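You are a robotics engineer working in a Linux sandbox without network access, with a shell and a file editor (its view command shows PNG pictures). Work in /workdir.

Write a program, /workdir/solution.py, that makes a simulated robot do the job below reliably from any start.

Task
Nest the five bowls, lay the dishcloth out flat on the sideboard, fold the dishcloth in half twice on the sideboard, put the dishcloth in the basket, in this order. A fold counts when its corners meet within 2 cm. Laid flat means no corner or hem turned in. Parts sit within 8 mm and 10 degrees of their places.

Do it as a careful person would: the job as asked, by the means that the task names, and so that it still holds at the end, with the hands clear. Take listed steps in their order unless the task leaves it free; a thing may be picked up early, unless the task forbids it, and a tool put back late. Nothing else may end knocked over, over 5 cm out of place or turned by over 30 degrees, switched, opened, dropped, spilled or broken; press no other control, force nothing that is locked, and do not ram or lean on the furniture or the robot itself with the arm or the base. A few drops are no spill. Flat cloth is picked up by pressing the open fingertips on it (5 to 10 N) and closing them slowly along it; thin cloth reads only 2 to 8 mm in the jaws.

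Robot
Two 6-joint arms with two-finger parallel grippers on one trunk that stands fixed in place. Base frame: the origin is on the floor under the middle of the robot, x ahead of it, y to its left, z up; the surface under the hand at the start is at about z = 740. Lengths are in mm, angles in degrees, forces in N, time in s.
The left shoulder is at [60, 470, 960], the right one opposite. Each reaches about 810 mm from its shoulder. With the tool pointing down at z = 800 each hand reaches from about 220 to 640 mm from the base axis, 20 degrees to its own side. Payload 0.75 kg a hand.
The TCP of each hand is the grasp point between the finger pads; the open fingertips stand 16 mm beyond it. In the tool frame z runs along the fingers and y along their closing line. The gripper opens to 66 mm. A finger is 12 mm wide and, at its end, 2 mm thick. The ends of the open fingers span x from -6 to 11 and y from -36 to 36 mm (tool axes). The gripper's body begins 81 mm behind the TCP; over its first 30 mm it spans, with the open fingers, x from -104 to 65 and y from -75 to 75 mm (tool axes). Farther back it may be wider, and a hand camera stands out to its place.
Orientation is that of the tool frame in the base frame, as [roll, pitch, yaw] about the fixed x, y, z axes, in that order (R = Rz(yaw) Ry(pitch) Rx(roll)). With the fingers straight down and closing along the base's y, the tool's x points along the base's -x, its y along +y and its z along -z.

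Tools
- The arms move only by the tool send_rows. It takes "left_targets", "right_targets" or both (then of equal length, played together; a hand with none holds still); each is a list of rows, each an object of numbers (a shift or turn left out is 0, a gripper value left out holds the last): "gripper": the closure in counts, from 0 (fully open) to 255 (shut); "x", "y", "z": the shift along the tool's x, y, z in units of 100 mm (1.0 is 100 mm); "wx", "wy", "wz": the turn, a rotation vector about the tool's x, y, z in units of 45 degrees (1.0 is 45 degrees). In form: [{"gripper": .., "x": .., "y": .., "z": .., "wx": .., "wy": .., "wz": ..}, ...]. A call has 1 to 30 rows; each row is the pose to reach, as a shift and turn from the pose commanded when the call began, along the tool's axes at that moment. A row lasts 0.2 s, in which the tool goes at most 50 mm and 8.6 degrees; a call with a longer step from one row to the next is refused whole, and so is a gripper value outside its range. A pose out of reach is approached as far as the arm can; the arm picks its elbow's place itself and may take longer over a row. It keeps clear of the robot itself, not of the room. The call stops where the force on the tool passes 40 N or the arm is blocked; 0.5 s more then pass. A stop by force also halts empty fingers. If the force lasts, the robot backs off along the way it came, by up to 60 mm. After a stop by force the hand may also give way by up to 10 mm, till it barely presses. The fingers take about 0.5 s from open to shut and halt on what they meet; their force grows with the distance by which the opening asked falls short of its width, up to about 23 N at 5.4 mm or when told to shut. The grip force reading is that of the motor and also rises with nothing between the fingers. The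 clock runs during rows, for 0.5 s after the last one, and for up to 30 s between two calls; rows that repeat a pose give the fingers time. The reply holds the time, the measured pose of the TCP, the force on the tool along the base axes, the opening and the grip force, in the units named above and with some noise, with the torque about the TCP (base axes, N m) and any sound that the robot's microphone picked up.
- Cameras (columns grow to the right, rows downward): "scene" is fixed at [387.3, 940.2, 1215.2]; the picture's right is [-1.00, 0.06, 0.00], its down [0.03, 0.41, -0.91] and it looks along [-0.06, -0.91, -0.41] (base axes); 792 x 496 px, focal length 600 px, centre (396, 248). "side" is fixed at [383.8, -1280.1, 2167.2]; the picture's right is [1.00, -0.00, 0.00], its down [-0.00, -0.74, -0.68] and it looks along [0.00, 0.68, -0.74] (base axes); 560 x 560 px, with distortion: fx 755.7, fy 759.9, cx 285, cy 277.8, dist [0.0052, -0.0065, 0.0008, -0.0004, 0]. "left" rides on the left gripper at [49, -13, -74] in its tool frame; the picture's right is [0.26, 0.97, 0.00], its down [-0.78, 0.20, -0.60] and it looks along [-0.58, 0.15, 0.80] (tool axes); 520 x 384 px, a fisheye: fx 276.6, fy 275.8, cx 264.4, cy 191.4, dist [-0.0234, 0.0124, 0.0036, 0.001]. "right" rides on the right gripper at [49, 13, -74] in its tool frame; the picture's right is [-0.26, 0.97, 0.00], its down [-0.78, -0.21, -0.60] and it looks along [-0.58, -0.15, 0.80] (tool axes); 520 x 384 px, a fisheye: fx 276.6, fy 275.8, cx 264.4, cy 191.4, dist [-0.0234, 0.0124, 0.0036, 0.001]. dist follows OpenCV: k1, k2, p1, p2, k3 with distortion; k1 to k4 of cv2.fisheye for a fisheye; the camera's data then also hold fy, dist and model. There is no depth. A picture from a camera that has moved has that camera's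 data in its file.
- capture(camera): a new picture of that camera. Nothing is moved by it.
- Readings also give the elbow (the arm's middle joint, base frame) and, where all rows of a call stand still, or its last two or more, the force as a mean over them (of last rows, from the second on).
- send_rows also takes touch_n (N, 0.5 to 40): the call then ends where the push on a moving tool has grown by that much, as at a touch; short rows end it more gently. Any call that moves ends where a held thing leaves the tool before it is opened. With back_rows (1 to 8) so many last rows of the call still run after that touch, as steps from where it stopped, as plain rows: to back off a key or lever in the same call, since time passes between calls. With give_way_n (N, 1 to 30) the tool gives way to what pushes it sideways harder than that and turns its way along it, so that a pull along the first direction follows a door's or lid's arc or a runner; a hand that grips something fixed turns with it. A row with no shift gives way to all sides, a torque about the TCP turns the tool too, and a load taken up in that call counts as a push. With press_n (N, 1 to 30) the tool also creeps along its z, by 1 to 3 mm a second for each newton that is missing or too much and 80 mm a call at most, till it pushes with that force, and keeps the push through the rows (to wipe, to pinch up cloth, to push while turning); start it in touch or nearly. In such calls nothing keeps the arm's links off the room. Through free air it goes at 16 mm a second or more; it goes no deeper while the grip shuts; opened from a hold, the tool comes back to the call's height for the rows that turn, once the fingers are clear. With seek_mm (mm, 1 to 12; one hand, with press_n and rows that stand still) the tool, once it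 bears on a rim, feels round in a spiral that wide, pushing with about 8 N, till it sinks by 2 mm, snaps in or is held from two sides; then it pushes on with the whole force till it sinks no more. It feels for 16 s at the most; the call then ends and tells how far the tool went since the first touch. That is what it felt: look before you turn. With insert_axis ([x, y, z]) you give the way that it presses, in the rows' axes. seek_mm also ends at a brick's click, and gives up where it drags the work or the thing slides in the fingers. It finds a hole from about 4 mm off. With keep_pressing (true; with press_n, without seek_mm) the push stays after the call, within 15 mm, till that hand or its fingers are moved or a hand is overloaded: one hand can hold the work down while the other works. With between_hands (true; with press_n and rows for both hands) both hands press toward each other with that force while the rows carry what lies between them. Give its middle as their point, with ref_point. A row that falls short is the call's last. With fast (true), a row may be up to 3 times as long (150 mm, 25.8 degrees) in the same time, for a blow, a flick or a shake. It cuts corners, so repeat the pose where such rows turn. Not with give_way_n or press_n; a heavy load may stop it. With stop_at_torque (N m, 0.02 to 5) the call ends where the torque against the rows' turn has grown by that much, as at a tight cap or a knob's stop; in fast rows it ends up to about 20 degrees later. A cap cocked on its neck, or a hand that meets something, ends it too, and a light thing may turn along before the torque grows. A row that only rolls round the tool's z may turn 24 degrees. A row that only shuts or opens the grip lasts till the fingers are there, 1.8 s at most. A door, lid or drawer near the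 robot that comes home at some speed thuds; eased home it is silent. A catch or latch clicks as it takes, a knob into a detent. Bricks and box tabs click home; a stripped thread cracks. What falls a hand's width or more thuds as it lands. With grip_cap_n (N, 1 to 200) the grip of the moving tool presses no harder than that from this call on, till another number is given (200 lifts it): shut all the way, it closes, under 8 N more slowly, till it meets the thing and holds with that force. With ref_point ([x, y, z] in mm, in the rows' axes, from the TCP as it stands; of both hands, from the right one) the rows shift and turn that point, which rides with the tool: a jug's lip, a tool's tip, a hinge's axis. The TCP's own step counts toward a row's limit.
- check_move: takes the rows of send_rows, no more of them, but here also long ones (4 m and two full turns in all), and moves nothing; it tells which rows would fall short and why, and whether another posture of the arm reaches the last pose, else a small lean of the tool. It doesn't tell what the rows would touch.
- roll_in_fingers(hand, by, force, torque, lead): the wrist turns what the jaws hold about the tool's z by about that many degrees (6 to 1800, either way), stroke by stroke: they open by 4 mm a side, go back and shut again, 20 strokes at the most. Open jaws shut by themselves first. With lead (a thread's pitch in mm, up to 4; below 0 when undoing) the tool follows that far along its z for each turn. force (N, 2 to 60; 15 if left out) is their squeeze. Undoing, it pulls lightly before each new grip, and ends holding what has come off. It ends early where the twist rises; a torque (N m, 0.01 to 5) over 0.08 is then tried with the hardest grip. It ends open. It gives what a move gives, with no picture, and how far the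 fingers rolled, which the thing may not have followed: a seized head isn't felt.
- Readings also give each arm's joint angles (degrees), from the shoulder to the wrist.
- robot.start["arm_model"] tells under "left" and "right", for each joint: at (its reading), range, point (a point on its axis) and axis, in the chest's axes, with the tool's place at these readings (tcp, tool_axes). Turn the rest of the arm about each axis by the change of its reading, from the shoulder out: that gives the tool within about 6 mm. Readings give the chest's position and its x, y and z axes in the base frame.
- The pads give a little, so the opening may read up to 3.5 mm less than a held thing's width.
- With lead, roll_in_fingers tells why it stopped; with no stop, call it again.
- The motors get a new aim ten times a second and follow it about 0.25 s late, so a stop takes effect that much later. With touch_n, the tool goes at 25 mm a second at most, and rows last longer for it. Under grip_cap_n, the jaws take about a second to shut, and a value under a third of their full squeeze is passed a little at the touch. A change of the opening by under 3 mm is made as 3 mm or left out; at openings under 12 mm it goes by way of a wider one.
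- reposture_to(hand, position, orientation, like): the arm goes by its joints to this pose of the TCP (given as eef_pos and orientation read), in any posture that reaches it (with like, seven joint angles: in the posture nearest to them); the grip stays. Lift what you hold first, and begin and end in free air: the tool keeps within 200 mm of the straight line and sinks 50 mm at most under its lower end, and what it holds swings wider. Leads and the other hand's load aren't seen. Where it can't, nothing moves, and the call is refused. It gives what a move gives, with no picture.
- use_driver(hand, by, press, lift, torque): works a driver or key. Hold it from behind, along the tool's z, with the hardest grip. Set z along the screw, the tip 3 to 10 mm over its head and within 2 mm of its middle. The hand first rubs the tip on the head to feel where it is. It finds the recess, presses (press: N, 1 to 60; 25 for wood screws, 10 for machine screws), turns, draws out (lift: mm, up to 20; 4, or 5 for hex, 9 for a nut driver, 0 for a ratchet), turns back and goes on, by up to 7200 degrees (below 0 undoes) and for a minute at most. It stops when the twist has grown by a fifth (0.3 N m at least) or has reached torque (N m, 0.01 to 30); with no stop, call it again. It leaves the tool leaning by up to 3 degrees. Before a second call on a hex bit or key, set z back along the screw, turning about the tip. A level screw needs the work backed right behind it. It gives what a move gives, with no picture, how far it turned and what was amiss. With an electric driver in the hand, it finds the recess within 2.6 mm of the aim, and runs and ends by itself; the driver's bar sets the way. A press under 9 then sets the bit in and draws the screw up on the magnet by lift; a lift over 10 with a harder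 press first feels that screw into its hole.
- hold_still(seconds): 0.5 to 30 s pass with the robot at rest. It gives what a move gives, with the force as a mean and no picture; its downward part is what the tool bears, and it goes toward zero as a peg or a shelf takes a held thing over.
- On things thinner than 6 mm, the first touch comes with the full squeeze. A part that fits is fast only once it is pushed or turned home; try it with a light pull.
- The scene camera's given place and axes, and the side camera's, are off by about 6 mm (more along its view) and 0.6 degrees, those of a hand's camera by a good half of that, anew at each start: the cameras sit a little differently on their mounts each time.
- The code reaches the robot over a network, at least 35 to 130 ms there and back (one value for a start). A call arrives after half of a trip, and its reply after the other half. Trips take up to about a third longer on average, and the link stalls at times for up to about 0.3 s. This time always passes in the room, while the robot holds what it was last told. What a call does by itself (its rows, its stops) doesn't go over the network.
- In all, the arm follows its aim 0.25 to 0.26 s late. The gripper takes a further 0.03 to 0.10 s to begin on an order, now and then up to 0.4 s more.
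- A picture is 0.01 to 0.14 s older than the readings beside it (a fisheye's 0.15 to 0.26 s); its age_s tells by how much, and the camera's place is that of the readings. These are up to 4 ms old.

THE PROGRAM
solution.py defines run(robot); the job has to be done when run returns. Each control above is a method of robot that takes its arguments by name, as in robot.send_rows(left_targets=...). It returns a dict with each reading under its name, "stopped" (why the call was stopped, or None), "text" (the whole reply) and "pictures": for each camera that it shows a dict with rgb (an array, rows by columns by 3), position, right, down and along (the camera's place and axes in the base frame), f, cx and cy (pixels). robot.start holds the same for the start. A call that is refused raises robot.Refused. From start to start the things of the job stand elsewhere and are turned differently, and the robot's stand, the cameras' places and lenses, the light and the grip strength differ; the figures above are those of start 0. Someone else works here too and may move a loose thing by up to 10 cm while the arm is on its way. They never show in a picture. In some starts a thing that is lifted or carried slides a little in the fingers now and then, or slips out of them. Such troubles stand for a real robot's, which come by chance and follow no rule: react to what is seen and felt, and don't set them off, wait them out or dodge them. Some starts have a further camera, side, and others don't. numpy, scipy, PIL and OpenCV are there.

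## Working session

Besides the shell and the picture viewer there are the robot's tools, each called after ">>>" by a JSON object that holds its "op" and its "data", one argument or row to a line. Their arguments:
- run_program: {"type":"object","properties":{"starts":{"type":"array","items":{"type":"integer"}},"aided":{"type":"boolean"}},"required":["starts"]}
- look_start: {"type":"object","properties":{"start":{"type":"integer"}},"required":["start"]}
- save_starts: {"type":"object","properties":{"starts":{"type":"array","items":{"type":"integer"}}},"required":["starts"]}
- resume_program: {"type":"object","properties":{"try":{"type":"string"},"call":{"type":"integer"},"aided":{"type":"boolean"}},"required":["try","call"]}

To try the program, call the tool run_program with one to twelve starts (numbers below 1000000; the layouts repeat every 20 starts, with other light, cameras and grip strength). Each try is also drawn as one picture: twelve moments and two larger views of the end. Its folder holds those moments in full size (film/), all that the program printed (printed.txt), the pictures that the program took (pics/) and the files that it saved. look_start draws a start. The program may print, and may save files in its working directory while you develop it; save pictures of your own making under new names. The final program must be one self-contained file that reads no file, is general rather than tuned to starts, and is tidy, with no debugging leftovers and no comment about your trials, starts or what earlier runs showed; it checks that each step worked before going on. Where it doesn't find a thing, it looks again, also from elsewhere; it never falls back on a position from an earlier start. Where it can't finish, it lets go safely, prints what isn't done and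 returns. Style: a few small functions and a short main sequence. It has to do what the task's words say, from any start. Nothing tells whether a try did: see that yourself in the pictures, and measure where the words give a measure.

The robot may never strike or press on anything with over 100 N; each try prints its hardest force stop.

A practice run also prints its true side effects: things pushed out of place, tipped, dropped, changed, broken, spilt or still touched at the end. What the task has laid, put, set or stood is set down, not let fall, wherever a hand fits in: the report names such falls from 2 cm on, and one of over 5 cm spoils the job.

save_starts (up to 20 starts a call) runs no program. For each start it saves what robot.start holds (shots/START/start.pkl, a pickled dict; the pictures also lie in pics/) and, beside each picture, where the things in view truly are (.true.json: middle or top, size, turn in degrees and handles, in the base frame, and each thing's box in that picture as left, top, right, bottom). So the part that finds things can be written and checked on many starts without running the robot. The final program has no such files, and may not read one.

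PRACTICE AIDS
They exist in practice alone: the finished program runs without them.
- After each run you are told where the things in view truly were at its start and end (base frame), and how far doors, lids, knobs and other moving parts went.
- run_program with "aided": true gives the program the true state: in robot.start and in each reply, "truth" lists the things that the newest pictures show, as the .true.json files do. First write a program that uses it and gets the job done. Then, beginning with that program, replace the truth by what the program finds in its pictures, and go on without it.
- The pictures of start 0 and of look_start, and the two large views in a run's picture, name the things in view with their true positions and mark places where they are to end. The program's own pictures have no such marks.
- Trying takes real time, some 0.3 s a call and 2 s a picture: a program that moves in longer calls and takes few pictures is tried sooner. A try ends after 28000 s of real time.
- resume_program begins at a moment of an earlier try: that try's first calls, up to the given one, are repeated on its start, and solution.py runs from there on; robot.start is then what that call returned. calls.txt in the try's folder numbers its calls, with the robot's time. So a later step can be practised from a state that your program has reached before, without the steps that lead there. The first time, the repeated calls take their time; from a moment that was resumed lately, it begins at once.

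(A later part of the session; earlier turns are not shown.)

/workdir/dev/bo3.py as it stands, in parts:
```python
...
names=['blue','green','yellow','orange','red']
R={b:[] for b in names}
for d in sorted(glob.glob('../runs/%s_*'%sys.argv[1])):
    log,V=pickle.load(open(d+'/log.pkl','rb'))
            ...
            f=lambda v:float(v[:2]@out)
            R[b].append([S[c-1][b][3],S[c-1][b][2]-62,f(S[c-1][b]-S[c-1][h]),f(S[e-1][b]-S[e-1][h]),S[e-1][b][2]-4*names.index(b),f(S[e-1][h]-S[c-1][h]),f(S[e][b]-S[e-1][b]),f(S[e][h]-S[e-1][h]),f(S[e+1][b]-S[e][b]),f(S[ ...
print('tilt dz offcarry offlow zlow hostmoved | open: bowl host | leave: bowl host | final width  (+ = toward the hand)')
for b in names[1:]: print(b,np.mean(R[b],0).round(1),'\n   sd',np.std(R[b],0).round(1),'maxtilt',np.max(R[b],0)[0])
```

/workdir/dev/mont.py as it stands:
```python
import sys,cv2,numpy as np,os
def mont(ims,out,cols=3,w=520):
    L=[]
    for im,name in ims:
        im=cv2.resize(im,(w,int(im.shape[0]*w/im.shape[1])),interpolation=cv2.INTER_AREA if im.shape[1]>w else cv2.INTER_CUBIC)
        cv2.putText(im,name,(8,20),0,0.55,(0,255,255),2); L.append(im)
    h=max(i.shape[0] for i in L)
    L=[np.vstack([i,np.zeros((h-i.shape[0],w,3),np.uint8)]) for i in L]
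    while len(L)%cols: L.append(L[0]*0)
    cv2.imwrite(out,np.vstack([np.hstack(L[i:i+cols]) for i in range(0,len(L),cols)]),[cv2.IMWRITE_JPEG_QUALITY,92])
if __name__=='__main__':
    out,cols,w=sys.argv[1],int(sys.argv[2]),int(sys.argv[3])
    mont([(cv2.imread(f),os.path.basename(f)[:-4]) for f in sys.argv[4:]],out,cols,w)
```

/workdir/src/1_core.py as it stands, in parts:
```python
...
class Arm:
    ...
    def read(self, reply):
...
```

```bash
cd /workdir && for d in runs/070_*; do echo "== $d $(grep -o "'w1': [0-9]*" $d/trace.txt)"; sed -n '/FOLD1/,$p' $d/trace.txt | sed 1d | sed -E 's/^[0-9]+ //; s/send_rows stopped in //; s/; the commanded.*//; s/ open 0.*//' | cut -c1-190; done; cd dev; python3 - <<'E'
exec(open('bo3.py').read().replace("sys.argv[1]","'070'").replace("R[b].append(","R.setdefault(int(l.split()[4]),[]).append(").replace("for b in names[1:]: print","for b in (7,9,11,13): print").replace("S[c-1][b][3],S[c-1][b][2]-62","S[c-1][b][3],np.linalg.norm((S[e+1][b]-S[e+1][h])[:2])"))
E
```

```text
== runs/070_start112 'w1': 66
#40 MOVED green [566. 367. 740.] [518. 386. 740.]
#42 pick green [518.2 386.4 740. ] [0.3 0.1 0. ] (255, -1, 0)
#53 watch [0. 0. 0.]
#56 held green 13
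#61 nested green [0.6 3.6 3.9]
#64 pick yellow [398.5 371.7 740. ] [-0.9 -0.4  0. ] (270, -1, 0)
#71 watch [0. 0. 0.]
#73 held yellow 7
#78 nested yellow [0.9 4.1 7.8]
#82 pick orange [474.2 146.7 740. ] [0.1 0.5 0. ] (90, 1, 0)
#91 watch [0. 0. 0.]
#93 held orange 9
#98 nested orange [ 0.4  2.4 11.7]
#102 pick red [582.6 177.6 740. ] [ 0.6 -0.7  0. ] (180, -1, 0)
#111 watch [0. 0. 0.]
#113 held red 11
#118 nested red [-2.3  5.7 15.5]
#120 watch [0. 0. 0.]
#126 watch [ 0.9 -1.4  0. ]
#126 checkpoint slid | [[337, 77, 741], [332, -116, 741], [520, -131, 751], [513, 60, 741]] top 788
#130 corner -45 [ 525. -132.] [ 522. -131.] True err2 [2, 0]
#136 drawn (2,) | [[337, 77, 741], [351, -146, 741], [555, -175, 741], [515, 68, 741]] top 787
#139 corner 45 [511.  48.] [515.  71.] True err3 [0, 3]
#147 drawn (3,) | [[280, 155, 743], [351, -146, 741], [562, -171, 741], [557, 187, 741]] top 770
#149 corner 135 [337.  84.] [280. 157.] True err0 [0, 2]
#151 corner 135 [280. 157.] [280. 157.] True err0 [0, 2]
#160 drawn (0,) | [[279, 182, 745], [354, -149, 741], [561, -169, 741], [557, 189, 741]] top 764
#162 corner 45 [560. 185.] [557. 192.] True err3 [0, 3]
#164 corner -135 [ 331. -117.] [ 352. -148.] True err1 [-2, 1]
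#171 drawn (3, 1) | [[288, 187, 744], [300, -162, 741], [514, -160, 741], [563, 183, 741]] top 774
#173 corner -45 [ 560. -175.] [ 514. -159.] True err2 [0, 1]
#175 corner 135 [280. 185.] [286. 188.] True err0 [-2, 1]
#183 drawn (2, 0) | [[284, 184, 744], [288, -168, 741], [560, -173, 741], [561, 183, 741]] top 749
#185 corner 45 [560. 185.] [561. 187.] True err3 [0, 4]
#187 corner -135 [ 280. -175.] [ 286. -167.] True err1 [-2, 1]
#199 drawn (3, 1) | [[283, 181, 744], [285, -174, 741], [558, -175, 741], [561, 183, 741]] top 744 open 1.00
#201 corner 135 [280. 185.] [282. 183.] True err0 [-1, 2]
#203 corner -135 [ 280. -175.] [ 283. -173.] True err1 [-2, 1]
#205 corner -45 [ 560. -175.] [ 557. -173.] True err2 [-1, 2]
#207 corner 45 [560. 185.] [560. 186.] True err3 [-1, 3]
#209 flat? [356. 274. 359. 278.] [449. 454.] 0.934 | [[283, 181, 744], [285, -174, 741], [558, -175, 741], [561, 183, 741]] top 744 open 1.00
#209 checkpoint flat | [[283, 181, 744], [285, -174, 741], [558, -175, 741], [561, 183, 741]] top 744 open 1.00
#211 hem right 23.9 [-0.3 -0.   0. ] | [[283, 181, 744], [285, -174, 741], [558, -175, 741], [561, 183, 741]] top 744 open 1.00
#213 hem left 15.6 [1. 0. 0.] | [[283, 181, 744], [285, -174, 741], [558, -175, 741], [561, 183, 741]] top 744 open 1.00
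#223 press [([1.2, -0.1, 0.2], 10.3, -0.07), ([0.8, -0.8, 1.0], 5.2, 0.08)]
#224 closed [(32.4, 4.6), (33.1, 6.0)] | [[304, 186, 744], [299, -175, 741], [542, -176, 741], [547, 184, 741]] top 759
#228 shut [2.4, 2.2] | [[309, 188, 745], [305, -173, 741], [538, -177, 741], [529, 180, 741]] top 763
#232 hang | GAPS [74, -8, -7] [14, -7, 2] NL [450, 139, 782] NR [497, -217, 756] top 894
#238 low [[0.8, -3.4, 2.8], [2.3, 2.2, 2.3]] | GAPS [37, -14, 0] [-2, -17, 0] NL [430, 150, 741] NR [479, -205, 741] top 764
#241 checkpoint fold1 | GAPS [39, -16, 0] [-2, -16, 0] NL [427, 151, 741] NR [479, -204, 741] top 774
#243 corner 45 [482. 130.] [467. 137.] True err3 [1, 2]
#245 corner -45 [ 482. -230.] [ 476. -220.] True err2 [-1, 0]
#248 FOLD1 357 165 1.5 | GAPS [39, -16, 0] [-2, -16, 0] NL [427, 151, 741] NR [479, -204, 741] top 774
#249 UNFINISHED the first fold did not come out even
== runs/070_start113 'w1': 66
#40 pick green [552.8 366.7 740. ] [ 1.3 -0.2  0. ] (225, -1, 0)
#49 watch [0. 0. 0.]
#51 held green 11
#56 nested green [-1.2  2.8  3.9]
#60 pick yellow [382.7 361.4 740. ] [ 0.2 -0.4  0. ] (270, -1, 0)
#73 watch [0. 0. 0.]
#80 held yellow 13
#85 nested yellow [0.4 5.3 7.8]
#90 pick orange [463.2 214.4 740. ] [-0.6  0.8  0. ] (60, 1, 0)
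#98 watch [0. 0. 0.]
#101 held orange 7
#106 nested orange [ 0.6  3.8 11.7]
#110 pick red [574.8 141.  740. ] [-0.1 -0.6  0. ] (180, -1, 0)
#119 watch [0. 0. 0.]
#124 held red 9
#129 nested red [-0.1  2.3 15.5]
#131 watch [0. 0. 0.]
#138 watch [ 1.6 -2.7  0. ]
#138 checkpoint slid | [[337, 77, 741], [332, -116, 741], [520, -131, 751], [513, 60, 741]] top 788
#142 corner -45 [ 515. -130.] [ 515. -130.] True err2 [-5, 1]
#149 drawn (2,) | [[337, 77, 741], [358, -153, 741], [563, -172, 742], [515, 69, 741]] top 787
#152 corner 45 [500.  40.] [506.  71.] True err3 [-9, 2]
#159 drawn (3,) | [[290, 160, 743], [358, -153, 741], [568, -173, 741], [567, 185, 741]] top 769
#161 corner 135 [329.  85.] [279. 163.] True err0 [-11, 3]
#163 corner 135 [279. 163.] [280. 163.] True err0 [-10, 3]
#170 drawn (0,) | [[290, 178, 744], [361, -154, 741], [568, -173, 741], [569, 186, 741]] top 765
#172 corner 45 [560. 185.] [560. 188.] True err3 [-9, 2]
#174 corner -135 [ 328. -120.] [ 352. -152.] True err1 [-9, 2]
#186 drawn (3, 1) | [[293, 185, 744], [323, -141, 741], [522, -158, 741], [569, 186, 741]] top 774
#188 corner -45 [ 560. -175.] [ 514. -156.] True err2 [-8, 2]
#190 corner 135 [280. 185.] [283. 187.] True err0 [-10, 2]
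#198 drawn (2, 0) | [[290, 184, 744], [335, -170, 741], [567, -170, 741], [568, 186, 741]] top 761
#200 corner 45 [560. 185.] [559. 189.] True err3 [-9, 3]
#202 corner -135 [ 280. -175.] [ 325. -169.] True err1 [-10, 1]
#210 drawn (3, 1) | [[291, 185, 744], [289, -169, 741], [562, -174, 741], [568, 185, 741]] top 745 open 1.00
#212 corner 135 [280. 185.] [281. 187.] True err0 [-10, 2]
#214 corner -135 [ 280. -175.] [ 280. -169.] True err1 [-9, 0]
#216 corner -45 [ 560. -175.] [ 553. -171.] True err2 [-9, 3]
#218 corner 45 [560. 185.] [559. 187.] True err3 [-9, 2]
#220 flat? [356. 273. 359. 278.] [450. 452.] 0.947 | [[291, 185, 744], [289, -169, 741], [562, -174, 741], [568, 185, 741]] top 745 open 1.00
#220 checkpoint flat | [[291, 185, 744], [289, -169, 741], [562, -174, 741], [568, 185, 741]] top 745 open 1.00
#222 hem right 24.9 [-0.6  0.   0. ] | [[291, 185, 744], [289, -169, 741], [562, -174, 741], [568, 185, 741]] top 745 open 1.00
#224 hem left 14.7 [0.9 0.  0. ] | [[291, 185, 744], [289, -169, 741], [562, -174, 741], [568, 185, 741]] top 745 open 1.00
#233 press [([-0.2, 0.0, 0.4], 6.3, 0.09), ([-0.6, 0.7, 1.0], 6.8, -0.01)]
#234 closed [(31.3, 8.0), (32.4, 9.1)] | [[310, 190, 743], [303, -171, 741], [545, -175, 741], [554, 185, 741]] top 757
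#237 shut [2.5, 2.3] | [[312, 192, 743], [310, -169, 741], [540, -173, 741], [542, 157, 741]] top 764
#241 hang | GAPS [24, -29, 4] [17, -2, 3] NL [520, 136, 763] NR [506, -223, 760] top 897
#247 low [[-0.2, 0.3, 1.8], [2.1, 1.3, 4.3]] | GAPS [-5, -8, 2] [0, -3, 2] NL [480, 139, 741] NR [484, -221, 741] top 765
#250 checkpoint fold1 | GAPS [-3, -8, 3] [0, -3, 2] NL [481, 139, 741] NR [484, -221, 741] top 761
#252 corner 45 [482. 130.] [472. 141.] True err0 [-9, 2]
#254 corner -45 [ 482. -230.] [ 477. -222.] True err1 [-7, -1]
#257 FOLD1 364 146 0.8 | GAPS [-3, -8, 3] [0, -3, 2] NL [481, 139, 741] NR [484, -221, 741] top 761
#258 border [ 0.  -1.4  0. ]
#258 border [ 0.1 -7.4  0. ]
#272 press [([-1.1, -0.3, -0.9], 13.6, 0.07), ([0.2, -1.3, 1.4], 8.5, -0.14)]
#273 closed [(33.3, 18.6), (31.7, 6.6)] | GAPS [-3, -7, 3] [1, -3, 1] NL [487, 122, 741] NR [483, -205, 741] top 762
#277 shut [2.9, 2.1] | GAPS [-4, -7, 3] [-1, -2, 1] NL [492, 119, 741] NR [481, -205, 741] top 767
#279 UNFINISHED the right hand cannot reach [458. -49. 921.]
#280 !! row 1 (right hand): the force on the tool changed by as much as was asked
== runs/070_start114 'w1': 41
#39 pick green [567.7 355.5 740. ] [-0.1  0.   0. ] (210, -1, 0)
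#50 watch [0. 0. 0.]
#52 held green 13
#57 nested green [2.6 2.5 3.9]
#60 pick yellow [460.5 383.  740. ] [ 0.3 -1.2  0. ] (270, -1, 0)
#70 watch [0. 0. 0.]
#74 held yellow 7
#79 nested yellow [0.1 3.5 7.8]
#84 pick orange [498.3 168.3 740. ] [-2.4  0.4  0. ] (90, 1, 0)
#96 watch [0. 0. 0.]
#100 held orange 9
#105 nested orange [-2.3  2.2 11.7]
#108 pick red [540.1 251.2 740. ] [-0.8 -0.3  0. ] (210, -1, 0)
#122 watch [0. 0. 0.]
#127 held red 11
#132 nested red [-0.   2.9 15.5]
#134 watch [0. 0. 0.]
#139 watch [1.6 2.6 0. ]
#139 checkpoint slid | [[337, 77, 741], [332, -116, 741], [520, -131, 751], [513, 60, 741]] top 788
#143 corner -45 [ 522. -133.] [ 521. -131.] True err2 [1, 0]
#149 drawn (2,) | [[337, 77, 741], [353, -148, 741], [558, -173, 741], [515, 68, 741]] top 787
#152 corner 45 [507.  42.] [510.  69.] True err3 [-5, 1]
#158 drawn (3,) | [[286, 158, 742], [353, -148, 741], [566, -172, 741], [563, 187, 741]] top 771
#160 corner 135 [335.  81.] [280. 161.] True err0 [-6, 3]
#162 corner 135 [280. 161.] [281. 160.] True err0 [-5, 2]
#170 drawn (0,) | [[284, 183, 743], [357, -149, 741], [566, -169, 741], [563, 191, 741]] top 764
#172 corner 45 [560. 185.] [558. 191.] True err3 [-5, 0]
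#174 corner -135 [ 330. -118.] [ 352. -150.] True err1 [-5, -1]
#186 drawn (3, 1) | [[285, 177, 743], [300, -156, 741], [499, -176, 741], [555, 169, 741]] top 761
#188 corner -45 [ 560. -175.] [ 497. -175.] True err2 [-2, 1]
#190 corner 135 [280. 185.] [279. 179.] True err0 [-6, 2]
#199 drawn (2, 0) | [[285, 184, 744], [293, -174, 741], [563, -170, 741], [557, 177, 741]] top 752
#201 corner 45 [560. 185.] [552. 178.] True err3 [-5, 1]
#203 corner -135 [ 280. -175.] [ 289. -177.] True err1 [-4, -3]
#215 drawn (3, 1) | [[287, 185, 744], [285, -172, 741], [561, -171, 741], [562, 183, 741]] top 745
#217 corner 135 [280. 185.] [282. 188.] True err0 [-5, 3]
#219 corner -135 [ 280. -175.] [ 281. -175.] True err1 [-4, -3]
#221 corner -45 [ 560. -175.] [ 559. -169.] True err2 [-2, 2]
#223 corner 45 [560. 185.] [557. 183.] True err3 [-5, 0]
#225 flat? [363. 278. 353. 275.] [452. 452.] 0.954 | [[287, 185, 744], [285, -172, 741], [561, -171, 741], [562, 183, 741]] top 745
#225 checkpoint flat | [[287, 185, 744], [285, -172, 741], [561, -171, 741], [562, 183, 741]] top 745
#227 hem right 26.8 [0.1 0.  0. ] | [[287, 185, 744], [285, -172, 741], [561, -171, 741], [562, 183, 741]] top 745
#229 hem left 12.2 [ 0.9 -0.   0. ] | [[287, 185, 744], [285, -172, 741], [561, -171, 741], [562, 183, 741]] top 745
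#234 press [([0.9, -0.7, 0.7], 9.7, 0.06), ([1.7, -0.7, 1.0], 8.6, 0.25)]
#236 press [([1.2, -0.2, 0.5], 11.6, 0.25), ([2.2, -0.8, 1.0], 10.0, 0.17)]
#237 closed [(2.3, 12.6), (2.2, 11.8)] | [[319, 190, 744], [307, -171, 741], [542, -170, 741], [543, 190, 741]] top 755
#237 shut [2.3, 2.2] | [[319, 190, 744], [307, -171, 741], [542, -170, 741], [543, 190, 741]] top 755
#245 hang | GAPS [2, 8, 5] [25, 3, 5] NL [507, 130, 761] NR [501, -223, 762] top 897
#251 low [[0.8, -0.5, 2.3], [0.6, 3.7, 2.3]] | GAPS [7, 4, 2] [0, 1, 2] NL [471, 139, 741] NR [475, -217, 741] top 763
#254 checkpoint fold1 | GAPS [6, 1, 2] [0, 0, 2] NL [471, 139, 741] NR [475, -217, 741] top 758
#256 corner 45 [482. 130.] [473. 141.] True err0 [2, 2]
#258 corner -45 [ 482. -230.] [ 474. -217.] True err1 [-1, 0]
#261 FOLD1 359 150 0.2 | GAPS [6, 1, 2] [0, 0, 2] NL [471, 139, 741] NR [475, -217, 741] top 758
#262 border [ 0.  -0.9  0. ]
#262 border [ 0.  -6.5  0. ]
#274 press [([-2.8, 1.1, -0.9], 14.5, -0.29), ([1.1, -1.2, 3.3], 6.0, 0.1)]
#275 closed [(31.2, 5.6), (31.4, 4.4)] | GAPS [6, -3, 1] [1, 0, 2] NL [491, 123, 741] NR [481, -198, 741] top 761
#280 shut [2.2, 2.1] | GAPS [3, -5, 1] [0, -1, 2] NL [483, 128, 741] NR [474, -200, 741] top 762
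#282 UNFINISHED the right hand cannot reach [455. -46. 921.]
#283 !! row 1 (right hand): the force on the tool changed by as much as was asked
== runs/070_start115 'w1': 41
#39 pick green [550.7 360.  740. ] [ 1.1 -0.5  0. ] (225, -1, 0)
#47 watch [0. 0. 0.]
#51 held green 11
#56 nested green [1.4 1.2 3.9]
#59 pick yellow [413.7 359.5 740. ] [-0.  -0.3  0. ] (270, -1, 0)
#68 watch [0. 0. 0.]
#70 held yellow 13
#75 nested yellow [0.5 2.3 7.8]
#81 MOVED orange [479. 240. 740.] [561. 237. 740.]
#86 MOVED orange [561. 237. 740.] [562. 238. 740.]
#88 pick orange [561.3 237.6 740. ] [-0.8  0.1  0. ] (195, -1, 0)
#97 watch [0. 0. 0.]
#99 held orange 7
#104 nested orange [-1.   2.8 11.7]
#108 pick red [534.  132.1 740. ] [-0.7 -0.7  0. ] (135, 1, 0)
#121 watch [0. 0. 0.]
#124 held red 9
#129 nested red [ 0.3  2.6 15.5]
#131 watch [0. 0. 0.]
#136 watch [ 0.7 -2.1  0. ]
#136 checkpoint slid | [[337, 77, 741], [332, -116, 741], [520, -131, 751], [513, 60, 741]] top 788
#140 corner -45 [ 522. -133.] [ 520. -132.] True err2 [0, -1]
#146 drawn (2,) | [[337, 77, 741], [353, -149, 741], [558, -172, 741], [515, 68, 741]] top 787
#149 corner 45 [509.  53.] [513.  69.] True err3 [-2, 1]
#159 drawn (3,) | [[282, 156, 742], [353, -149, 741], [562, -173, 741], [558, 186, 741]] top 770
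#161 corner 135 [335.  83.] [278. 159.] True err0 [-4, 3]
#163 corner 135 [278. 159.] [279. 159.] True err0 [-3, 3]
#170 drawn (0,) | [[284, 181, 744], [355, -150, 741], [562, -172, 741], [562, 186, 741]] top 764
#172 corner 45 [560. 185.] [559. 187.] True err3 [-3, 1]
#174 corner -135 [ 331. -120.] [ 352. -150.] True err1 [-3, 0]
#184 drawn (3, 1) | [[289, 187, 744], [298, -164, 741], [509, -162, 741], [564, 182, 741]] top 773
#186 corner -45 [ 560. -175.] [ 507. -161.] True err2 [-2, 1]
#188 corner 135 [280. 185.] [286. 189.] True err0 [-3, 2]
#196 drawn (2, 0) | [[285, 185, 744], [291, -170, 741], [564, -172, 741], [562, 185, 741]] top 750 open 1.00
#198 corner 45 [560. 185.] [560. 186.] True err3 [-2, 1]
#200 corner -135 [ 280. -175.] [ 288. -171.] True err1 [-3, -1]
#209 drawn (3, 1) | [[285, 184, 744], [286, -172, 741], [560, -174, 741], [562, 185, 741]] top 744 open 1.00
#211 corner 135 [280. 185.] [282. 186.] True err0 [-3, 2]
#213 corner -135 [ 280. -175.] [ 283. -173.] True err1 [-3, -1]
#215 corner -45 [ 560. -175.] [ 556. -172.] True err2 [-4, 2]
#217 corner 45 [560. 185.] [559. 186.] True err3 [-3, 1]
#219 flat? [359. 273. 358. 277.] [451. 453.] 0.955 | [[285, 184, 744], [286, -172, 741], [560, -174, 741], [562, 185, 741]] top 744 open 1.00
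#219 checkpoint flat | [[285, 184, 744], [286, -172, 741], [560, -174, 741], [562, 185, 741]] top 744 open 1.00
#221 hem right 23.8 [-0.3 -0.   0. ] | [[285, 184, 744], [286, -172, 741], [560, -174, 741], [562, 185, 741]] top 744 open 1.00
#223 hem left 14.7 [1. 0. 0.] | [[285, 184, 744], [286, -172, 741], [560, -174, 741], [562, 185, 741]] top 744 open 1.00
#232 press [([1.2, 1.3, 0.3], 10.4, 0.14), ([0.1, -1.6, 1.0], 9.5, 0.0)]
#233 closed [(2.5, 7.5), (2.5, 10.3)] | [[311, 188, 743], [311, -173, 741], [540, -174, 741], [536, 184, 741]] top 759
#233 shut [2.5, 2.5] | [[311, 188, 743], [311, -173, 741], [540, -174, 741], [536, 184, 741]] top 759
#240 hang | GAPS [15, -6, -3] [23, 2, 5] NL [497, 130, 765] NR [498, -224, 759] top 898
#246 low [[5.2, -0.8, 3.7], [2.9, 2.4, 2.5]] | GAPS [6, -3, 1] [2, 3, 1] NL [475, 134, 741] NR [476, -226, 741] top 764
#249 checkpoint fold1 | GAPS [6, -3, 1] [2, 3, 1] NL [474, 135, 741] NR [475, -225, 741] top 757
#251 corner 45 [482. 130.] [479. 134.] True err3 [-1, 2]
< truncated lines 230-529 >
...(33.1, 11.4)] | [[300, 185, 744], [297, -176, 741], [540, -177, 741], [545, 182, 741]] top 757
#233 shut [2.4, 2.5] | [[307, 188, 743], [299, -173, 741], [532, -178, 741], [537, 178, 741]] top 761
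#237 hang | GAPS [2, -5, 2] [14, -1, 1] NL [511, 132, 757] NR [492, -226, 757] top 893
#243 low [[-0.2, 0.0, 2.4], [-0.1, 0.5, 2.5]] | GAPS [-2, -4, 2] [4, 1, 2] NL [473, 138, 741] NR [469, -224, 741] top 761
#246 checkpoint fold1 | GAPS [-1, -4, 2] [4, 1, 2] NL [473, 138, 741] NR [469, -224, 741] top 758
#248 corner 45 [482. 130.] [474. 143.] True err0 [1, 5]
#250 corner -45 [ 482. -230.] [ 476. -220.] True err2 [3, 3]
#253 FOLD1 363 146 0.2 | GAPS [-1, -4, 2] [4, 1, 2] NL [473, 138, 741] NR [469, -224, 741] top 758
#254 border [ 0.  -1.9  0. ]
#254 border [ 0.  -7.2  0. ]
#264 press [([-0.0, -0.1, 0.9], 12.4, -0.11), ([0.2, -1.4, 3.5], 7.8, -0.05)]
#265 closed [(31.6, 14.5), (32.2, 8.2)] | GAPS [-1, -3, 2] [4, 1, 2] NL [492, 119, 741] NR [476, -205, 741] top 759
#271 shut [2.5, 0.0] | GAPS [4, -13, 2] [4, 0, 2] NL [495, 125, 741] NR [474, -205, 741] top 763
#271 UNFINISHED the fingers did not catch the dishcloth
== runs/070_start121 'w1': 66
#40 pick green [574.1 342.4 740. ] [ 0.3 -0.8  0. ] (210, -1, 0)
#53 watch [0. 0. 0.]
#58 held green 11
#63 nested green [1.6 1.9 3.9]
#67 pick yellow [387.8 354.  740. ] [-0.3  0.7  0. ] (270, -1, 0)
#77 watch [0. 0. 0.]
#79 held yellow 13
#84 nested yellow [0.6 4.8 7.8]
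#89 pick orange [539.  138.9 740. ] [ 0.2 -0.6  0. ] (135, 1, 0)
#97 watch [0. 0. 0.]
#99 held orange 7
#104 nested orange [-0.7  2.8 11.7]
#108 pick red [521.2 238.4 740. ] [-1.  -1.4  0. ] (120, 1, 0)
#116 watch [0. 0. 0.]
#120 held red 9
#125 nested red [-1.6  0.4 15.5]
#127 watch [0. 0. 0.]
#137 watch [0. 0. 0.]
#137 checkpoint slid | [[337, 77, 741], [332, -116, 741], [520, -131, 751], [513, 60, 741]] top 788
#141 corner -45 [ 527. -139.] [ 526. -136.] True err2 [6, -5]
#148 drawn (2,) | [[337, 77, 741], [346, -140, 741], [552, -170, 741], [515, 67, 741]] top 788
#151 corner 45 [516.  55.] [521.  65.] True err3 [6, -2]
#162 drawn (3,) | [[274, 154, 742], [347, -140, 741], [560, -166, 741], [549, 192, 741]] top 771
#164 corner 135 [342.  79.] [279. 155.] True err0 [5, 1]
#166 corner 135 [279. 155.] [279. 154.] True err0 [5, 0]
#173 drawn (0,) | [[275, 186, 743], [352, -144, 741], [559, -165, 741], [553, 193, 741]] top 763
#175 corner 45 [560. 185.] [559. 191.] True err3 [6, -2]
#177 corner -135 [ 338. -125.] [ 352. -147.] True err1 [0, -3]
#186 drawn (3, 1) | [[280, 186, 745], [305, -143, 741], [510, -157, 741], [555, 187, 741]] top 771
#188 corner -45 [ 560. -175.] [ 511. -161.] True err2 [1, -4]
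#190 corner 135 [280. 185.] [285. 186.] True err0 [5, 0]
#201 drawn (2, 0) | [[275, 186, 742], [307, -171, 741], [556, -165, 741], [551, 191, 741]] top 757
#203 corner 45 [560. 185.] [557. 190.] True err3 [6, -1]
#205 corner -135 [ 280. -175.] [ 308. -173.] True err1 [1, -2]
#214 drawn (3, 1) | [[275, 185, 743], [280, -169, 741], [554, -167, 741], [552, 190, 741]] top 744 open 1.00
#216 corner 135 [280. 185.] [280. 185.] True err0 [5, 0]
#218 corner -135 [ 280. -175.] [ 281. -172.] True err1 [1, -3]
#220 corner -45 [ 560. -175.] [ 555. -173.] True err2 [1, -6]
#222 corner 45 [560. 185.] [558. 188.] True err3 [6, -2]
#225 flat? [357. 273. 361. 278.] [452. 454.] 0.95 | [[275, 185, 743], [280, -169, 741], [554, -167, 741], [552, 190, 741]] top 744 open 1.00
#225 checkpoint flat | [[275, 185, 743], [280, -169, 741], [554, -167, 741], [552, 190, 741]] top 744 open 1.00
#227 hem right 23.5 [-0.  0.  0.] | [[275, 185, 743], [280, -169, 741], [554, -167, 741], [552, 190, 741]] top 744 open 1.00
#229 hem left 14.2 [1.3 0.  0. ] | [[275, 185, 743], [280, -169, 741], [554, -167, 741], [552, 190, 741]] top 744 open 1.00
#234 press [([0.5, 2.4, -0.5], 4.5, -0.24), ([0.6, -1.3, 1.5], 7.6, 0.2)]
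#235 closed [(32.7, 3.7), (33.1, 7.3)] | [[295, 189, 743], [295, -172, 741], [537, -169, 741], [538, 190, 741]] top 757
#239 shut [2.3, 2.3] | [[299, 191, 743], [300, -170, 741], [534, -171, 741], [517, 186, 741]] top 765
#244 hang | GAPS [4, -14, -13] [13, -9, 3] NL [499, 140, 772] NR [497, -219, 760] top 898
#250 low [[2.5, -3.0, 2.7], [2.9, 3.4, 2.2]] | GAPS [28, -14, 0] [0, -13, 1] NL [440, 145, 741] NR [472, -215, 741] top 768
#253 checkpoint fold1 | GAPS [29, -14, 0] [1, -13, 0] NL [437, 146, 741] NR [473, -213, 741] top 772
#255 corner 45 [482. 130.] [472. 130.] True err3 [6, -2]
#257 corner -45 [ 482. -230.] [ 476. -233.] True err2 [2, -7]
#260 FOLD1 363 156 0.6 | GAPS [29, -14, 0] [1, -13, 0] NL [437, 146, 741] NR [473, -213, 741] top 772
#261 border [-0.   0.7  0. ]
#261 border [ 0.  -4.6  0. ]
#275 press [([-0.6, -1.3, -2.3], 10.0, -0.11), ([-1.4, -1.0, 2.5], 8.8, 0.25)]
#276 closed [(31.2, 2.9), (33.1, 13.9)] | GAPS [35, -21, 0] [1, -13, 0] NL [436, 133, 741] NR [473, -197, 741] top 771
#279 shut [2.7, 11.4] | GAPS [37, -23, 0] [-1, -12, 1] NL [436, 134, 741] NR [463, -192, 741] top 770
#279 UNFINISHED the fingers did not catch the dishcloth
== runs/070_start122 'w1': 41
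#39 pick green [573.7 365.5 740. ] [-1.1 -2.4  0. ] (150, 1, 0)
#50 watch [0. 0. 0.]
#53 held green 7
#58 nested green [-0.6  0.1  3.9]
#63 pick yellow [464.2 354.8 740. ] [-0.1  0.5  0. ] (270, -1, 0)
#72 watch [0. 0. 0.]
#75 held yellow 9
#80 nested yellow [-1.8  2.1  7.8]
#85 pick orange [434.7 147.6 740. ] [-0.6  0.8  0. ] (60, 1, 0)
#96 watch [0. 0. 0.]
#98 held orange 11
#103 nested orange [-0.9 -0.9 11.7]
#108 pick red [559.8 207.  740. ] [-1.6 -0.9  0. ] (150, 1, 0)
#121 watch [0. 0. 0.]
#124 held red 13
#129 nested red [-1.  -1.7 15.5]
#129 checkpoint slid | [[337, 77, 741], [332, -116, 741], [520, -131, 751], [513, 60, 741]] top 788
#133 corner -45 [ 523. -136.] [ 522. -136.] True err2 [2, -5]
#139 drawn (2,) | [[337, 77, 741], [351, -145, 741], [557, -168, 741], [515, 67, 741]] top 788
#142 corner 45 [511.  46.] [513.  66.] True err3 [-2, -1]
#152 drawn (3,) | [[281, 159, 742], [351, -145, 741], [562, -169, 741], [558, 190, 741]] top 771
#154 corner 135 [337.  79.] [278. 160.] True err0 [-3, 1]
#156 corner 135 [278. 160.] [279. 159.] True err0 [-2, 0]
#164 drawn (0,) | [[281, 186, 743], [354, -146, 741], [562, -167, 741], [560, 192, 741]] top 764
#166 corner 45 [560. 185.] [559. 189.] True err3 [-1, -3]
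#168 corner -135 [ 331. -121.] [ 351. -149.] True err1 [-3, -3]
#176 drawn (3, 1) | [[287, 186, 743], [292, -163, 741], [516, -159, 741], [562, 186, 741]] top 771
#178 corner -45 [ 560. -175.] [ 515. -163.] True err2 [-1, -4]
#180 corner 135 [280. 185.] [285. 186.] True err0 [-2, 0]
#188 drawn (2, 0) | [[283, 187, 743], [286, -168, 741], [559, -167, 741], [560, 188, 741]] top 748
#190 corner 45 [560. 185.] [560. 186.] True err3 [0, -2]
#192 corner -135 [ 280. -175.] [ 285. -171.] True err1 [-1, -3]
#201 drawn (3, 1) | [[283, 186, 743], [284, -169, 741], [557, -169, 741], [559, 189, 741]] top 744
#203 corner 135 [280. 185.] [281. 186.] True err0 [-2, 0]
#205 corner -135 [ 280. -175.] [ 282. -173.] True err1 [-2, -4]
#207 corner -45 [ 560. -175.] [ 554. -173.] True err2 [-3, -4]
#209 corner 45 [560. 185.] [559. 186.] True err3 [0, -3]
#211 flat? [358. 272. 360. 278.] [451. 453.] 0.94 | [[283, 186, 743], [284, -169, 741], [557, -169, 741], [559, 189, 741]] top 744
#211 checkpoint flat | [[283, 186, 743], [284, -169, 741], [557, -169, 741], [559, 189, 741]] top 744
#213 hem right 21.9 [-0.7  0.   0. ] | [[283, 186, 743], [284, -169, 741], [557, -169, 741], [559, 189, 741]] top 744
#215 hem left 15.1 [1.2 0.  0. ] | [[283, 186, 743], [284, -169, 741], [557, -169, 741], [559, 189, 741]] top 744
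#220 press [([0.8, -0.6, -0.7], 8.8, 0.06), ([-0.4, 0.2, 1.3], 10.9, 0.23)]
#221 closed [(2.5, 8.6), (2.3, 8.5)] | [[304, 190, 743], [306, -172, 741], [539, -169, 741], [533, 189, 741]] top 761
#221 shut [2.5, 2.3] | [[304, 190, 743], [306, -172, 741], [539, -169, 741], [533, 189, 741]] top 761
#225 hang | GAPS [13, -1, 3] [36, 5, 5] NL [502, 135, 759] NR [500, -224, 763] top 898
#231 low [[-1.6, -0.8, 0.4], [-0.2, 1.6, 2.6]] | GAPS [1, 0, 2] [2, 3, 1] NL [472, 135, 741] NR [471, -225, 741] top 763
#234 checkpoint fold1 | GAPS [1, 0, 2] [2, 3, 1] NL [472, 135, 741] NR [471, -225, 741] top 757
#236 corner 45 [482. 130.] [473. 133.] True err3 [0, -2]
#238 corner -45 [ 482. -230.] [ 471. -230.] True err1 [0, -5]
#241 FOLD1 363 143 -0.3 | GAPS [1, 0, 2] [2, 3, 1] NL [472, 135, 741] NR [471, -225, 741] top 757
#242 border [0.  2.2 0. ]
#242 border [-0.  -4.4  0. ]
#254 press [([-0.5, -0.7, -1.6], 9.9, 0.15), ([-0.5, -0.2, 0.4], 4.6, -0.04)]
#255 closed [(33.0, 10.6), (32.8, 7.2)] | GAPS [0, -1, 2] [2, 2, 1] NL [471, 117, 741] NR [470, -208, 741] top 760
#259 shut [2.5, 2.3] | GAPS [-2, -7, 2] [3, 10, 2] NL [474, 120, 741] NR [463, -209, 741] top 764
#268 hang | [[287, 87, 741], [219, 75, 735], [234, -36, 776], [236, -47, 776]] top 952
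#274 low [[0.5, -0.3, 0.9], [-0.4, -0.3, -1.0]] | [[290, 97, 741], [253, 87, 744], [286, -43, 743], [286, -33, 741]] top 798
#277 checkpoint fold2 | [[290, 98, 741], [251, 87, 742], [286, -43, 743], [287, -33, 741]] top 794
#279 basket (array([ 438., -361.,  740.]), 0)
#282 QUARTER [362.  34.] [184. 227.] 83 26098 | [[290, 98, 741], [251, 87, 742], [286, -43, 743], [287, -33, 741]] top 794
#283 UNFINISHED the second fold did not come out even
== runs/070_start123 'w1': 41
#40 pick green [553.7 375.3 740. ] [-0.   0.4  0. ] (225, -1, 0)
#50 watch [0. 0. 0.]
#52 held green 9
#57 nested green [1.  0.2 3.9]
#60 pick yellow [444.4 370.5 740. ] [-1.   0.5  0. ] (270, -1, 0)
#70 watch [0. 0. 0.]
#74 held yellow 11
#79 nested yellow [-0.5  2.4  7.8]
#84 pick orange [458.2 165.4 740. ] [-0.8  0.6  0. ] (75, 1, 0)
#93 watch [0. 0. 0.]
#98 held orange 13
#103 nested orange [-0.9  0.8 11.7]
#110 pick red [540.9 150.5 740. ] [-0.7  1.1  0. ] (135, 1, 0)
#119 watch [0. 0. 0.]
#121 held red 7
#126 nested red [-0.1 -1.5 15.5]
#128 watch [0. 0. 0.]
#133 watch [ 0.3 -3.2  0. ]
#133 checkpoint slid | [[337, 77, 741], [332, -116, 741], [520, -131, 751], [513, 61, 741]] top 788
#137 corner -45 [ 522. -131.] [ 520. -131.] True err2 [0, 0]
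#148 drawn (2,) | [[337, 77, 741], [352, -149, 741], [558, -172, 741], [515, 68, 741]] top 788
#151 corner 45 [509.  52.] [512.  69.] True err3 [-3, 1]
#162 drawn (3,) | [[284, 158, 742], [353, -149, 741], [563, -173, 741], [562, 186, 741]] top 771
#164 corner 135 [335.  82.] [281. 159.] True err0 [-3, 1]
#166 corner 135 [281. 159.] [280. 159.] True err0 [-4, 1]
#175 drawn (0,) | [[282, 185, 744], [355, -150, 741], [562, -169, 741], [561, 189, 741]] top 765
#177 corner 45 [560. 185.] [558. 191.] True err3 [-3, 2]
#179 corner -135 [ 330. -117.] [ 351. -149.] True err1 [-4, 1]
#191 drawn (3, 1) | [[287, 186, 745], [313, -135, 741], [519, -156, 741], [562, 186, 741]] top 775
#193 corner -45 [ 560. -175.] [ 516. -155.] True err2 [-3, 1]
#195 corner 135 [280. 185.] [283. 187.] True err0 [-4, 1]
#204 drawn (2, 0) | [[286, 187, 744], [318, -167, 741], [562, -175, 741], [564, 182, 741]] top 757
#206 corner 45 [560. 185.] [560. 184.] True err3 [-4, 2]
#208 corner -135 [ 280. -175.] [ 313. -166.] True err1 [-5, 1]
#220 drawn (3, 1) | [[284, 184, 744], [287, -172, 741], [562, -175, 741], [562, 184, 741]] top 744 open 1.00
#222 corner 135 [280. 185.] [280. 184.] True err0 [-4, 0]
#224 corner -135 [ 280. -175.] [ 283. -172.] True err1 [-4, 0]
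#226 corner -45 [ 560. -175.] [ 558. -173.] True err2 [-4, 2]
#228 corner 45 [560. 185.] [559. 185.] True err3 [-3, 1]
#230 flat? [356. 274. 358. 279.] [453. 451.] 0.954 | [[284, 184, 744], [287, -172, 741], [562, -175, 741], [562, 184, 741]] top 744 open 1.00
#230 checkpoint flat | [[284, 184, 744], [287, -172, 741], [562, -175, 741], [562, 184, 741]] top 744 open 1.00
#232 hem right 24.6 [ 0.1 -0.   0. ] | [[284, 184, 744], [287, -172, 741], [562, -175, 741], [562, 184, 741]] top 744 open 1.00
#234 hem left 16.2 [1.1 0.  0. ] | [[284, 184, 744], [287, -172, 741], [562, -175, 741], [562, 184, 741]] top 744 open 1.00
#243 press [([-0.2, -0.3, -1.0], 11.6, -0.16), ([-2.1, 1.0, -0.4], 8.6, -0.28)]
#246 press [([1.1, 0.9, -0.2], 9.3, 0.05), ([-1.2, 0.8, -0.2], 11.8, -0.08)]
#247 closed [(2.3, 10.2), (2.2, 10.8)] | [[307, 183, 744], [307, -178, 741], [537, -174, 741], [530, 185, 741]] top 756
#247 shut [2.3, 2.2] | [[307, 183, 744], [307, -178, 741], [537, -174, 741], [530, 185, 741]] top 756
#252 hang | GAPS [8, 2, 2] [10, 2, 2] NL [511, 128, 763] NR [498, -226, 761] top 899
#258 low [[0.7, -2.0, 2.8], [1.2, 2.4, 3.3]] | GAPS [3, -2, 1] [2, -1, 2] NL [472, 133, 741] NR [472, -226, 741] top 765
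#261 checkpoint fold1 | GAPS [4, -2, 1] [2, -1, 2] NL [472, 133, 741] NR [472, -226, 741] top 757
#263 corner 45 [482. 130.] [472. 133.] True err0 [0, 0]
#265 corner -45 [ 482. -230.] [ 473. -227.] True err1 [1, -1]
#268 FOLD1 360 157 0.0 | GAPS [4, -2, 1] [2, -1, 2] NL [472, 133, 741] NR [472, -226, 741] top 757
#269 border [-0.   1.4  0. ]
#269 border [ 0.  -3.3  0. ]
#275 press [([-0.4, -1.4, -1.4], 6.0, -0.05), ([0.3, -0.7, -2.3], 4.6, -0.28)]
#276 closed [(32.4, 8.3), (33.4, 5.5)] | GAPS [3, -3, 1] [3, 0, 2] NL [475, 115, 741] NR [493, -205, 741] top 760
#281 shut [2.8, 2.8] | GAPS [4, -4, 1] [2, 0, 2] NL [477, 115, 741] NR [478, -204, 741] top 768
#284 !! send_rows left hand out of reach, approached as far as the arm can: row 5 (row 5: the arm would meet the other arm; short by 8.0 mm and 1.0 degrees)
#291 hang | SPREAD 25.4 at [228, -59, 776] [[4, -2, -6], [-1, 8, -3], [-13, 2, 2], [10, -7, 8]] top 955
#297 low [[-5.9, -5.9, 4.7], [1.0, -0.3, 4.8]] | SPREAD 15.2 at [285, -75, 744] [[-5, -2, 0], [-3, 3, 1], [0, -5, 2], [9, 3, -3]] top 775
#300 checkpoint fold2 | SPREAD 14.2 at [286, -75, 744] [[-5, -2, 0], [-4, 3, 1], [0, -5, 2], [8, 3, -3]] top 771
#302 basket (array([ 437., -356.,  740.]), 0)
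#305 QUARTER [365.  -5.] [198. 146.] 3 25052 | SPREAD 14.2 at [286, -75, 744] [[-5, -2, 0], [-4, 3, 1], [0, -5, 2], [8, 3, -3]] top 771
#306 crease [451. -15. 740.] 12.4
#313 !! row 6 (right hand): the held thing left the tool
#314 shut 3.6 | SPREAD 24.7 at [294, -90, 744] [[-10, -1, 0], [-8, 4, 1], [12, -9, 1], [6, 5, -3]] top 773
#325 low [0.8 2.2 3.5] | SPREAD 33.4 at [370, -275, 746] [[2, 9, 0], [6, 5, 2], [-17, -17, 0], [9, 4, -2]] top 777
#330 QUARTER [ 437. -351.] [154. 183.] 7 22687 | SPREAD 30.5 at [370, -274, 746] [[2, 8, 1], [6, 5, 2], [-16, -14, -1], [10, 2, -1]] top 771
tilt dz offcarry offlow zlow hostmoved | open: bowl host | leave: bowl host | final width  (+ = toward the hand)
7 [ 1.3  3.3 -0.2 -0.3  7.2  0.1 -0.6  1.8 -0.4 -0.1 -3.   7.9] 
   sd [0.6 1.  1.2 0.9 1.4 0.3 0.9 1.2 0.6 0.3 0.9 0.3] maxtilt 3.0
9 [ 1.8  3.3 -0.1 -0.   9.   0.  -1.2  1.5 -0.1  0.1 -3.   7.9] 
   sd [0.4 1.  1.1 1.4 2.  0.  0.9 0.7 0.6 0.5 1.1 0.4] maxtilt 2.0
11 [ 1.8  2.9 -0.6 -0.7 10.7  0.  -1.   0.4 -0.4  0.  -2.6  8.1] 
   sd [0.6 0.8 0.6 0.5 1.2 0.  0.6 0.6 0.4 0.  0.6 0.4] maxtilt 3.0
13 [ 1.8  2.9 -0.4 -0.3 12.3  0.  -1.4  0.2 -0.5 -0.1 -2.3  8.1] 
   sd [0.6 1.2 1.2 1.2 2.5 0.  0.7 0.9 0.5 0.3 1.5 0.6] maxtilt 3.0
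```

```bash
cd /workdir
for s in 115 116 117 120 121 122; do echo == $s; grep -A12 "#.* FOLD1 " runs/070_start$s/trace.txt | grep -E "press|closed|shut|hang|!!" | sed -E 's/^[0-9]+ //; s/ open 0.*//; s/; the comm.*//' | cut -c1-170; done; ls runs/070_start123/pics | grep png | tail -14 | tr '\n' ' '; cat dev/crop.py
```

```text
== 115
#270 press [([-0.6, -1.1, -0.9], 9.2, 0.02), ([-0.2, -2.6, 0.3], 6.0, -0.18)]
#271 closed [(33.2, -4.6), (32.5, 8.0)] | GAPS [4, -1, 1] [2, 2, 1] NL [477, 116, 741] NR [472, -208, 741] top 766
#275 !! send_rows stopped in row 3 (right hand): the held thing left the tool
#276 shut [2.5, 10.5] | GAPS [3, -4, 1] [0, 0, 2] NL [505, 97, 741] NR [480, -184, 741] top 777
#277 !! send_rows stopped in row 2 (right hand): the force on the tool changed by as much as was asked
== 116
#276 press [([-0.5, -0.3, -2.4], 6.5, -0.13), ([0.7, -2.1, 2.1], 4.7, 0.03)]
#277 closed [(33.0, 7.9), (33.0, 11.4)] | GAPS [-2, -4, 3] [1, -3, 2] NL [478, 115, 741] NR [469, -204, 741] top 766
#281 shut [2.9, 2.6] | GAPS [-2, -6, 2] [0, -3, 2] NL [476, 111, 741] NR [461, -202, 741] top 773
#290 hang | SPREAD 73.4 at [222, -25, 764] [[14, 4, -31], [1, 33, -8], [-15, -6, 12], [-1, -32, 26]] top 955
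== 117
#273 !! send_rows left hand out of reach, approached as far as the arm can: row 1 (row 1: the arm would meet the other arm; short by 7.0 mm and 0.0 degrees)
#274 !! send_rows right hand out of reach, approached as far as the arm can: row 1 (row 1: the arm would meet the other arm; short by 3.0 mm and 0.0 degrees)
#275 !! send_rows left hand out of reach, approached as far as the arm can: row 1 (row 1: the arm would meet the other arm; short by 12.0 mm and 0.0 degrees) | right hand
== 120
#264 press [([-0.0, -0.1, 0.9], 12.4, -0.11), ([0.2, -1.4, 3.5], 7.8, -0.05)]
#265 closed [(31.6, 14.5), (32.2, 8.2)] | GAPS [-1, -3, 2] [4, 1, 2] NL [492, 119, 741] NR [476, -205, 741] top 759
#271 shut [2.5, 0.0] | GAPS [4, -13, 2] [4, 0, 2] NL [495, 125, 741] NR [474, -205, 741] top 763
== 121
#275 press [([-0.6, -1.3, -2.3], 10.0, -0.11), ([-1.4, -1.0, 2.5], 8.8, 0.25)]
#276 closed [(31.2, 2.9), (33.1, 13.9)] | GAPS [35, -21, 0] [1, -13, 0] NL [436, 133, 741] NR [473, -197, 741] top 771
#279 shut [2.7, 11.4] | GAPS [37, -23, 0] [-1, -12, 1] NL [436, 134, 741] NR [463, -192, 741] top 770
== 122
#254 press [([-0.5, -0.7, -1.6], 9.9, 0.15), ([-0.5, -0.2, 0.4], 4.6, -0.04)]
#255 closed [(33.0, 10.6), (32.8, 7.2)] | GAPS [0, -1, 2] [2, 2, 1] NL [471, 117, 741] NR [470, -208, 741] top 760
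#259 shut [2.5, 2.3] | GAPS [-2, -7, 2] [3, 10, 2] NL [474, 120, 741] NR [463, -209, 741] top 764
#268 hang | [[287, 87, 741], [219, 75, 735], [234, -36, 776], [236, -47, 776]] top 952
291_scene.png 297_scene.png 301_left.png 303_right.png 306_right.png 307_scene.png 331_scene.png 337_scene.png 341_right.png 344_right.png 345_scene.png 366_scene.png 370_right.png 371_scene.png import sys,cv2,numpy as np,os
# crop.py out cols x y w h k files...
out,cols,x,y,w,h=sys.argv[1],*map(int,sys.argv[2:7]); k=float(sys.argv[7]); L=[]
for f in sys.argv[8:]:
    im=cv2.resize(cv2.imread(f)[y:y+h,x:x+w],None,fx=k,fy=k,interpolation=cv2.INTER_CUBIC)
    im=(255*(im/255.)**0.75).astype(np.uint8)
    cv2.putText(im,os.path.basename(f)[:-4],(5,16),0,0.5,(0,255,255),1); L.append(im)
while len(L)%cols: L.append(L[0]*0)
cv2.imwrite(out,np.vstack([np.hstack(L[i:i+cols]) for i in range(0,len(L),cols)]),[cv2.IMWRITE_JPEG_QUALITY,92])
```

```bash
cd /workdir && P=runs/070_start123/pics; python3 dev/crop.py v/b.jpg 4 200 130 320 270 1.5 $P/307_scene.png $P/331_scene.png $P/337_scene.png $P/345_scene.png; python3 dev/mont.py v/c.jpg 4 480 $P/306_right.png $P/341_right.png $P/344_right.png $P/370_right.png; F=$(for s in 116 122; do ls runs/070_start$s/pics/*scene.png | tail -4; done);  python3 dev/crop.py v/d.jpg 4 200 130 320 270 1.5 $F; python3 -c "
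import cv2,numpy as np
L=[cv2.imread('v/%s.jpg'%k) for k in 'bcd']; w=max(a.shape[1] for a in L)
cv2.imwrite('v/a.jpg',np.vstack([np.pad(i,((0,0),(0,w-i.shape[1]),(0,0))) for i in L]))"
```

```text
(no output)
```

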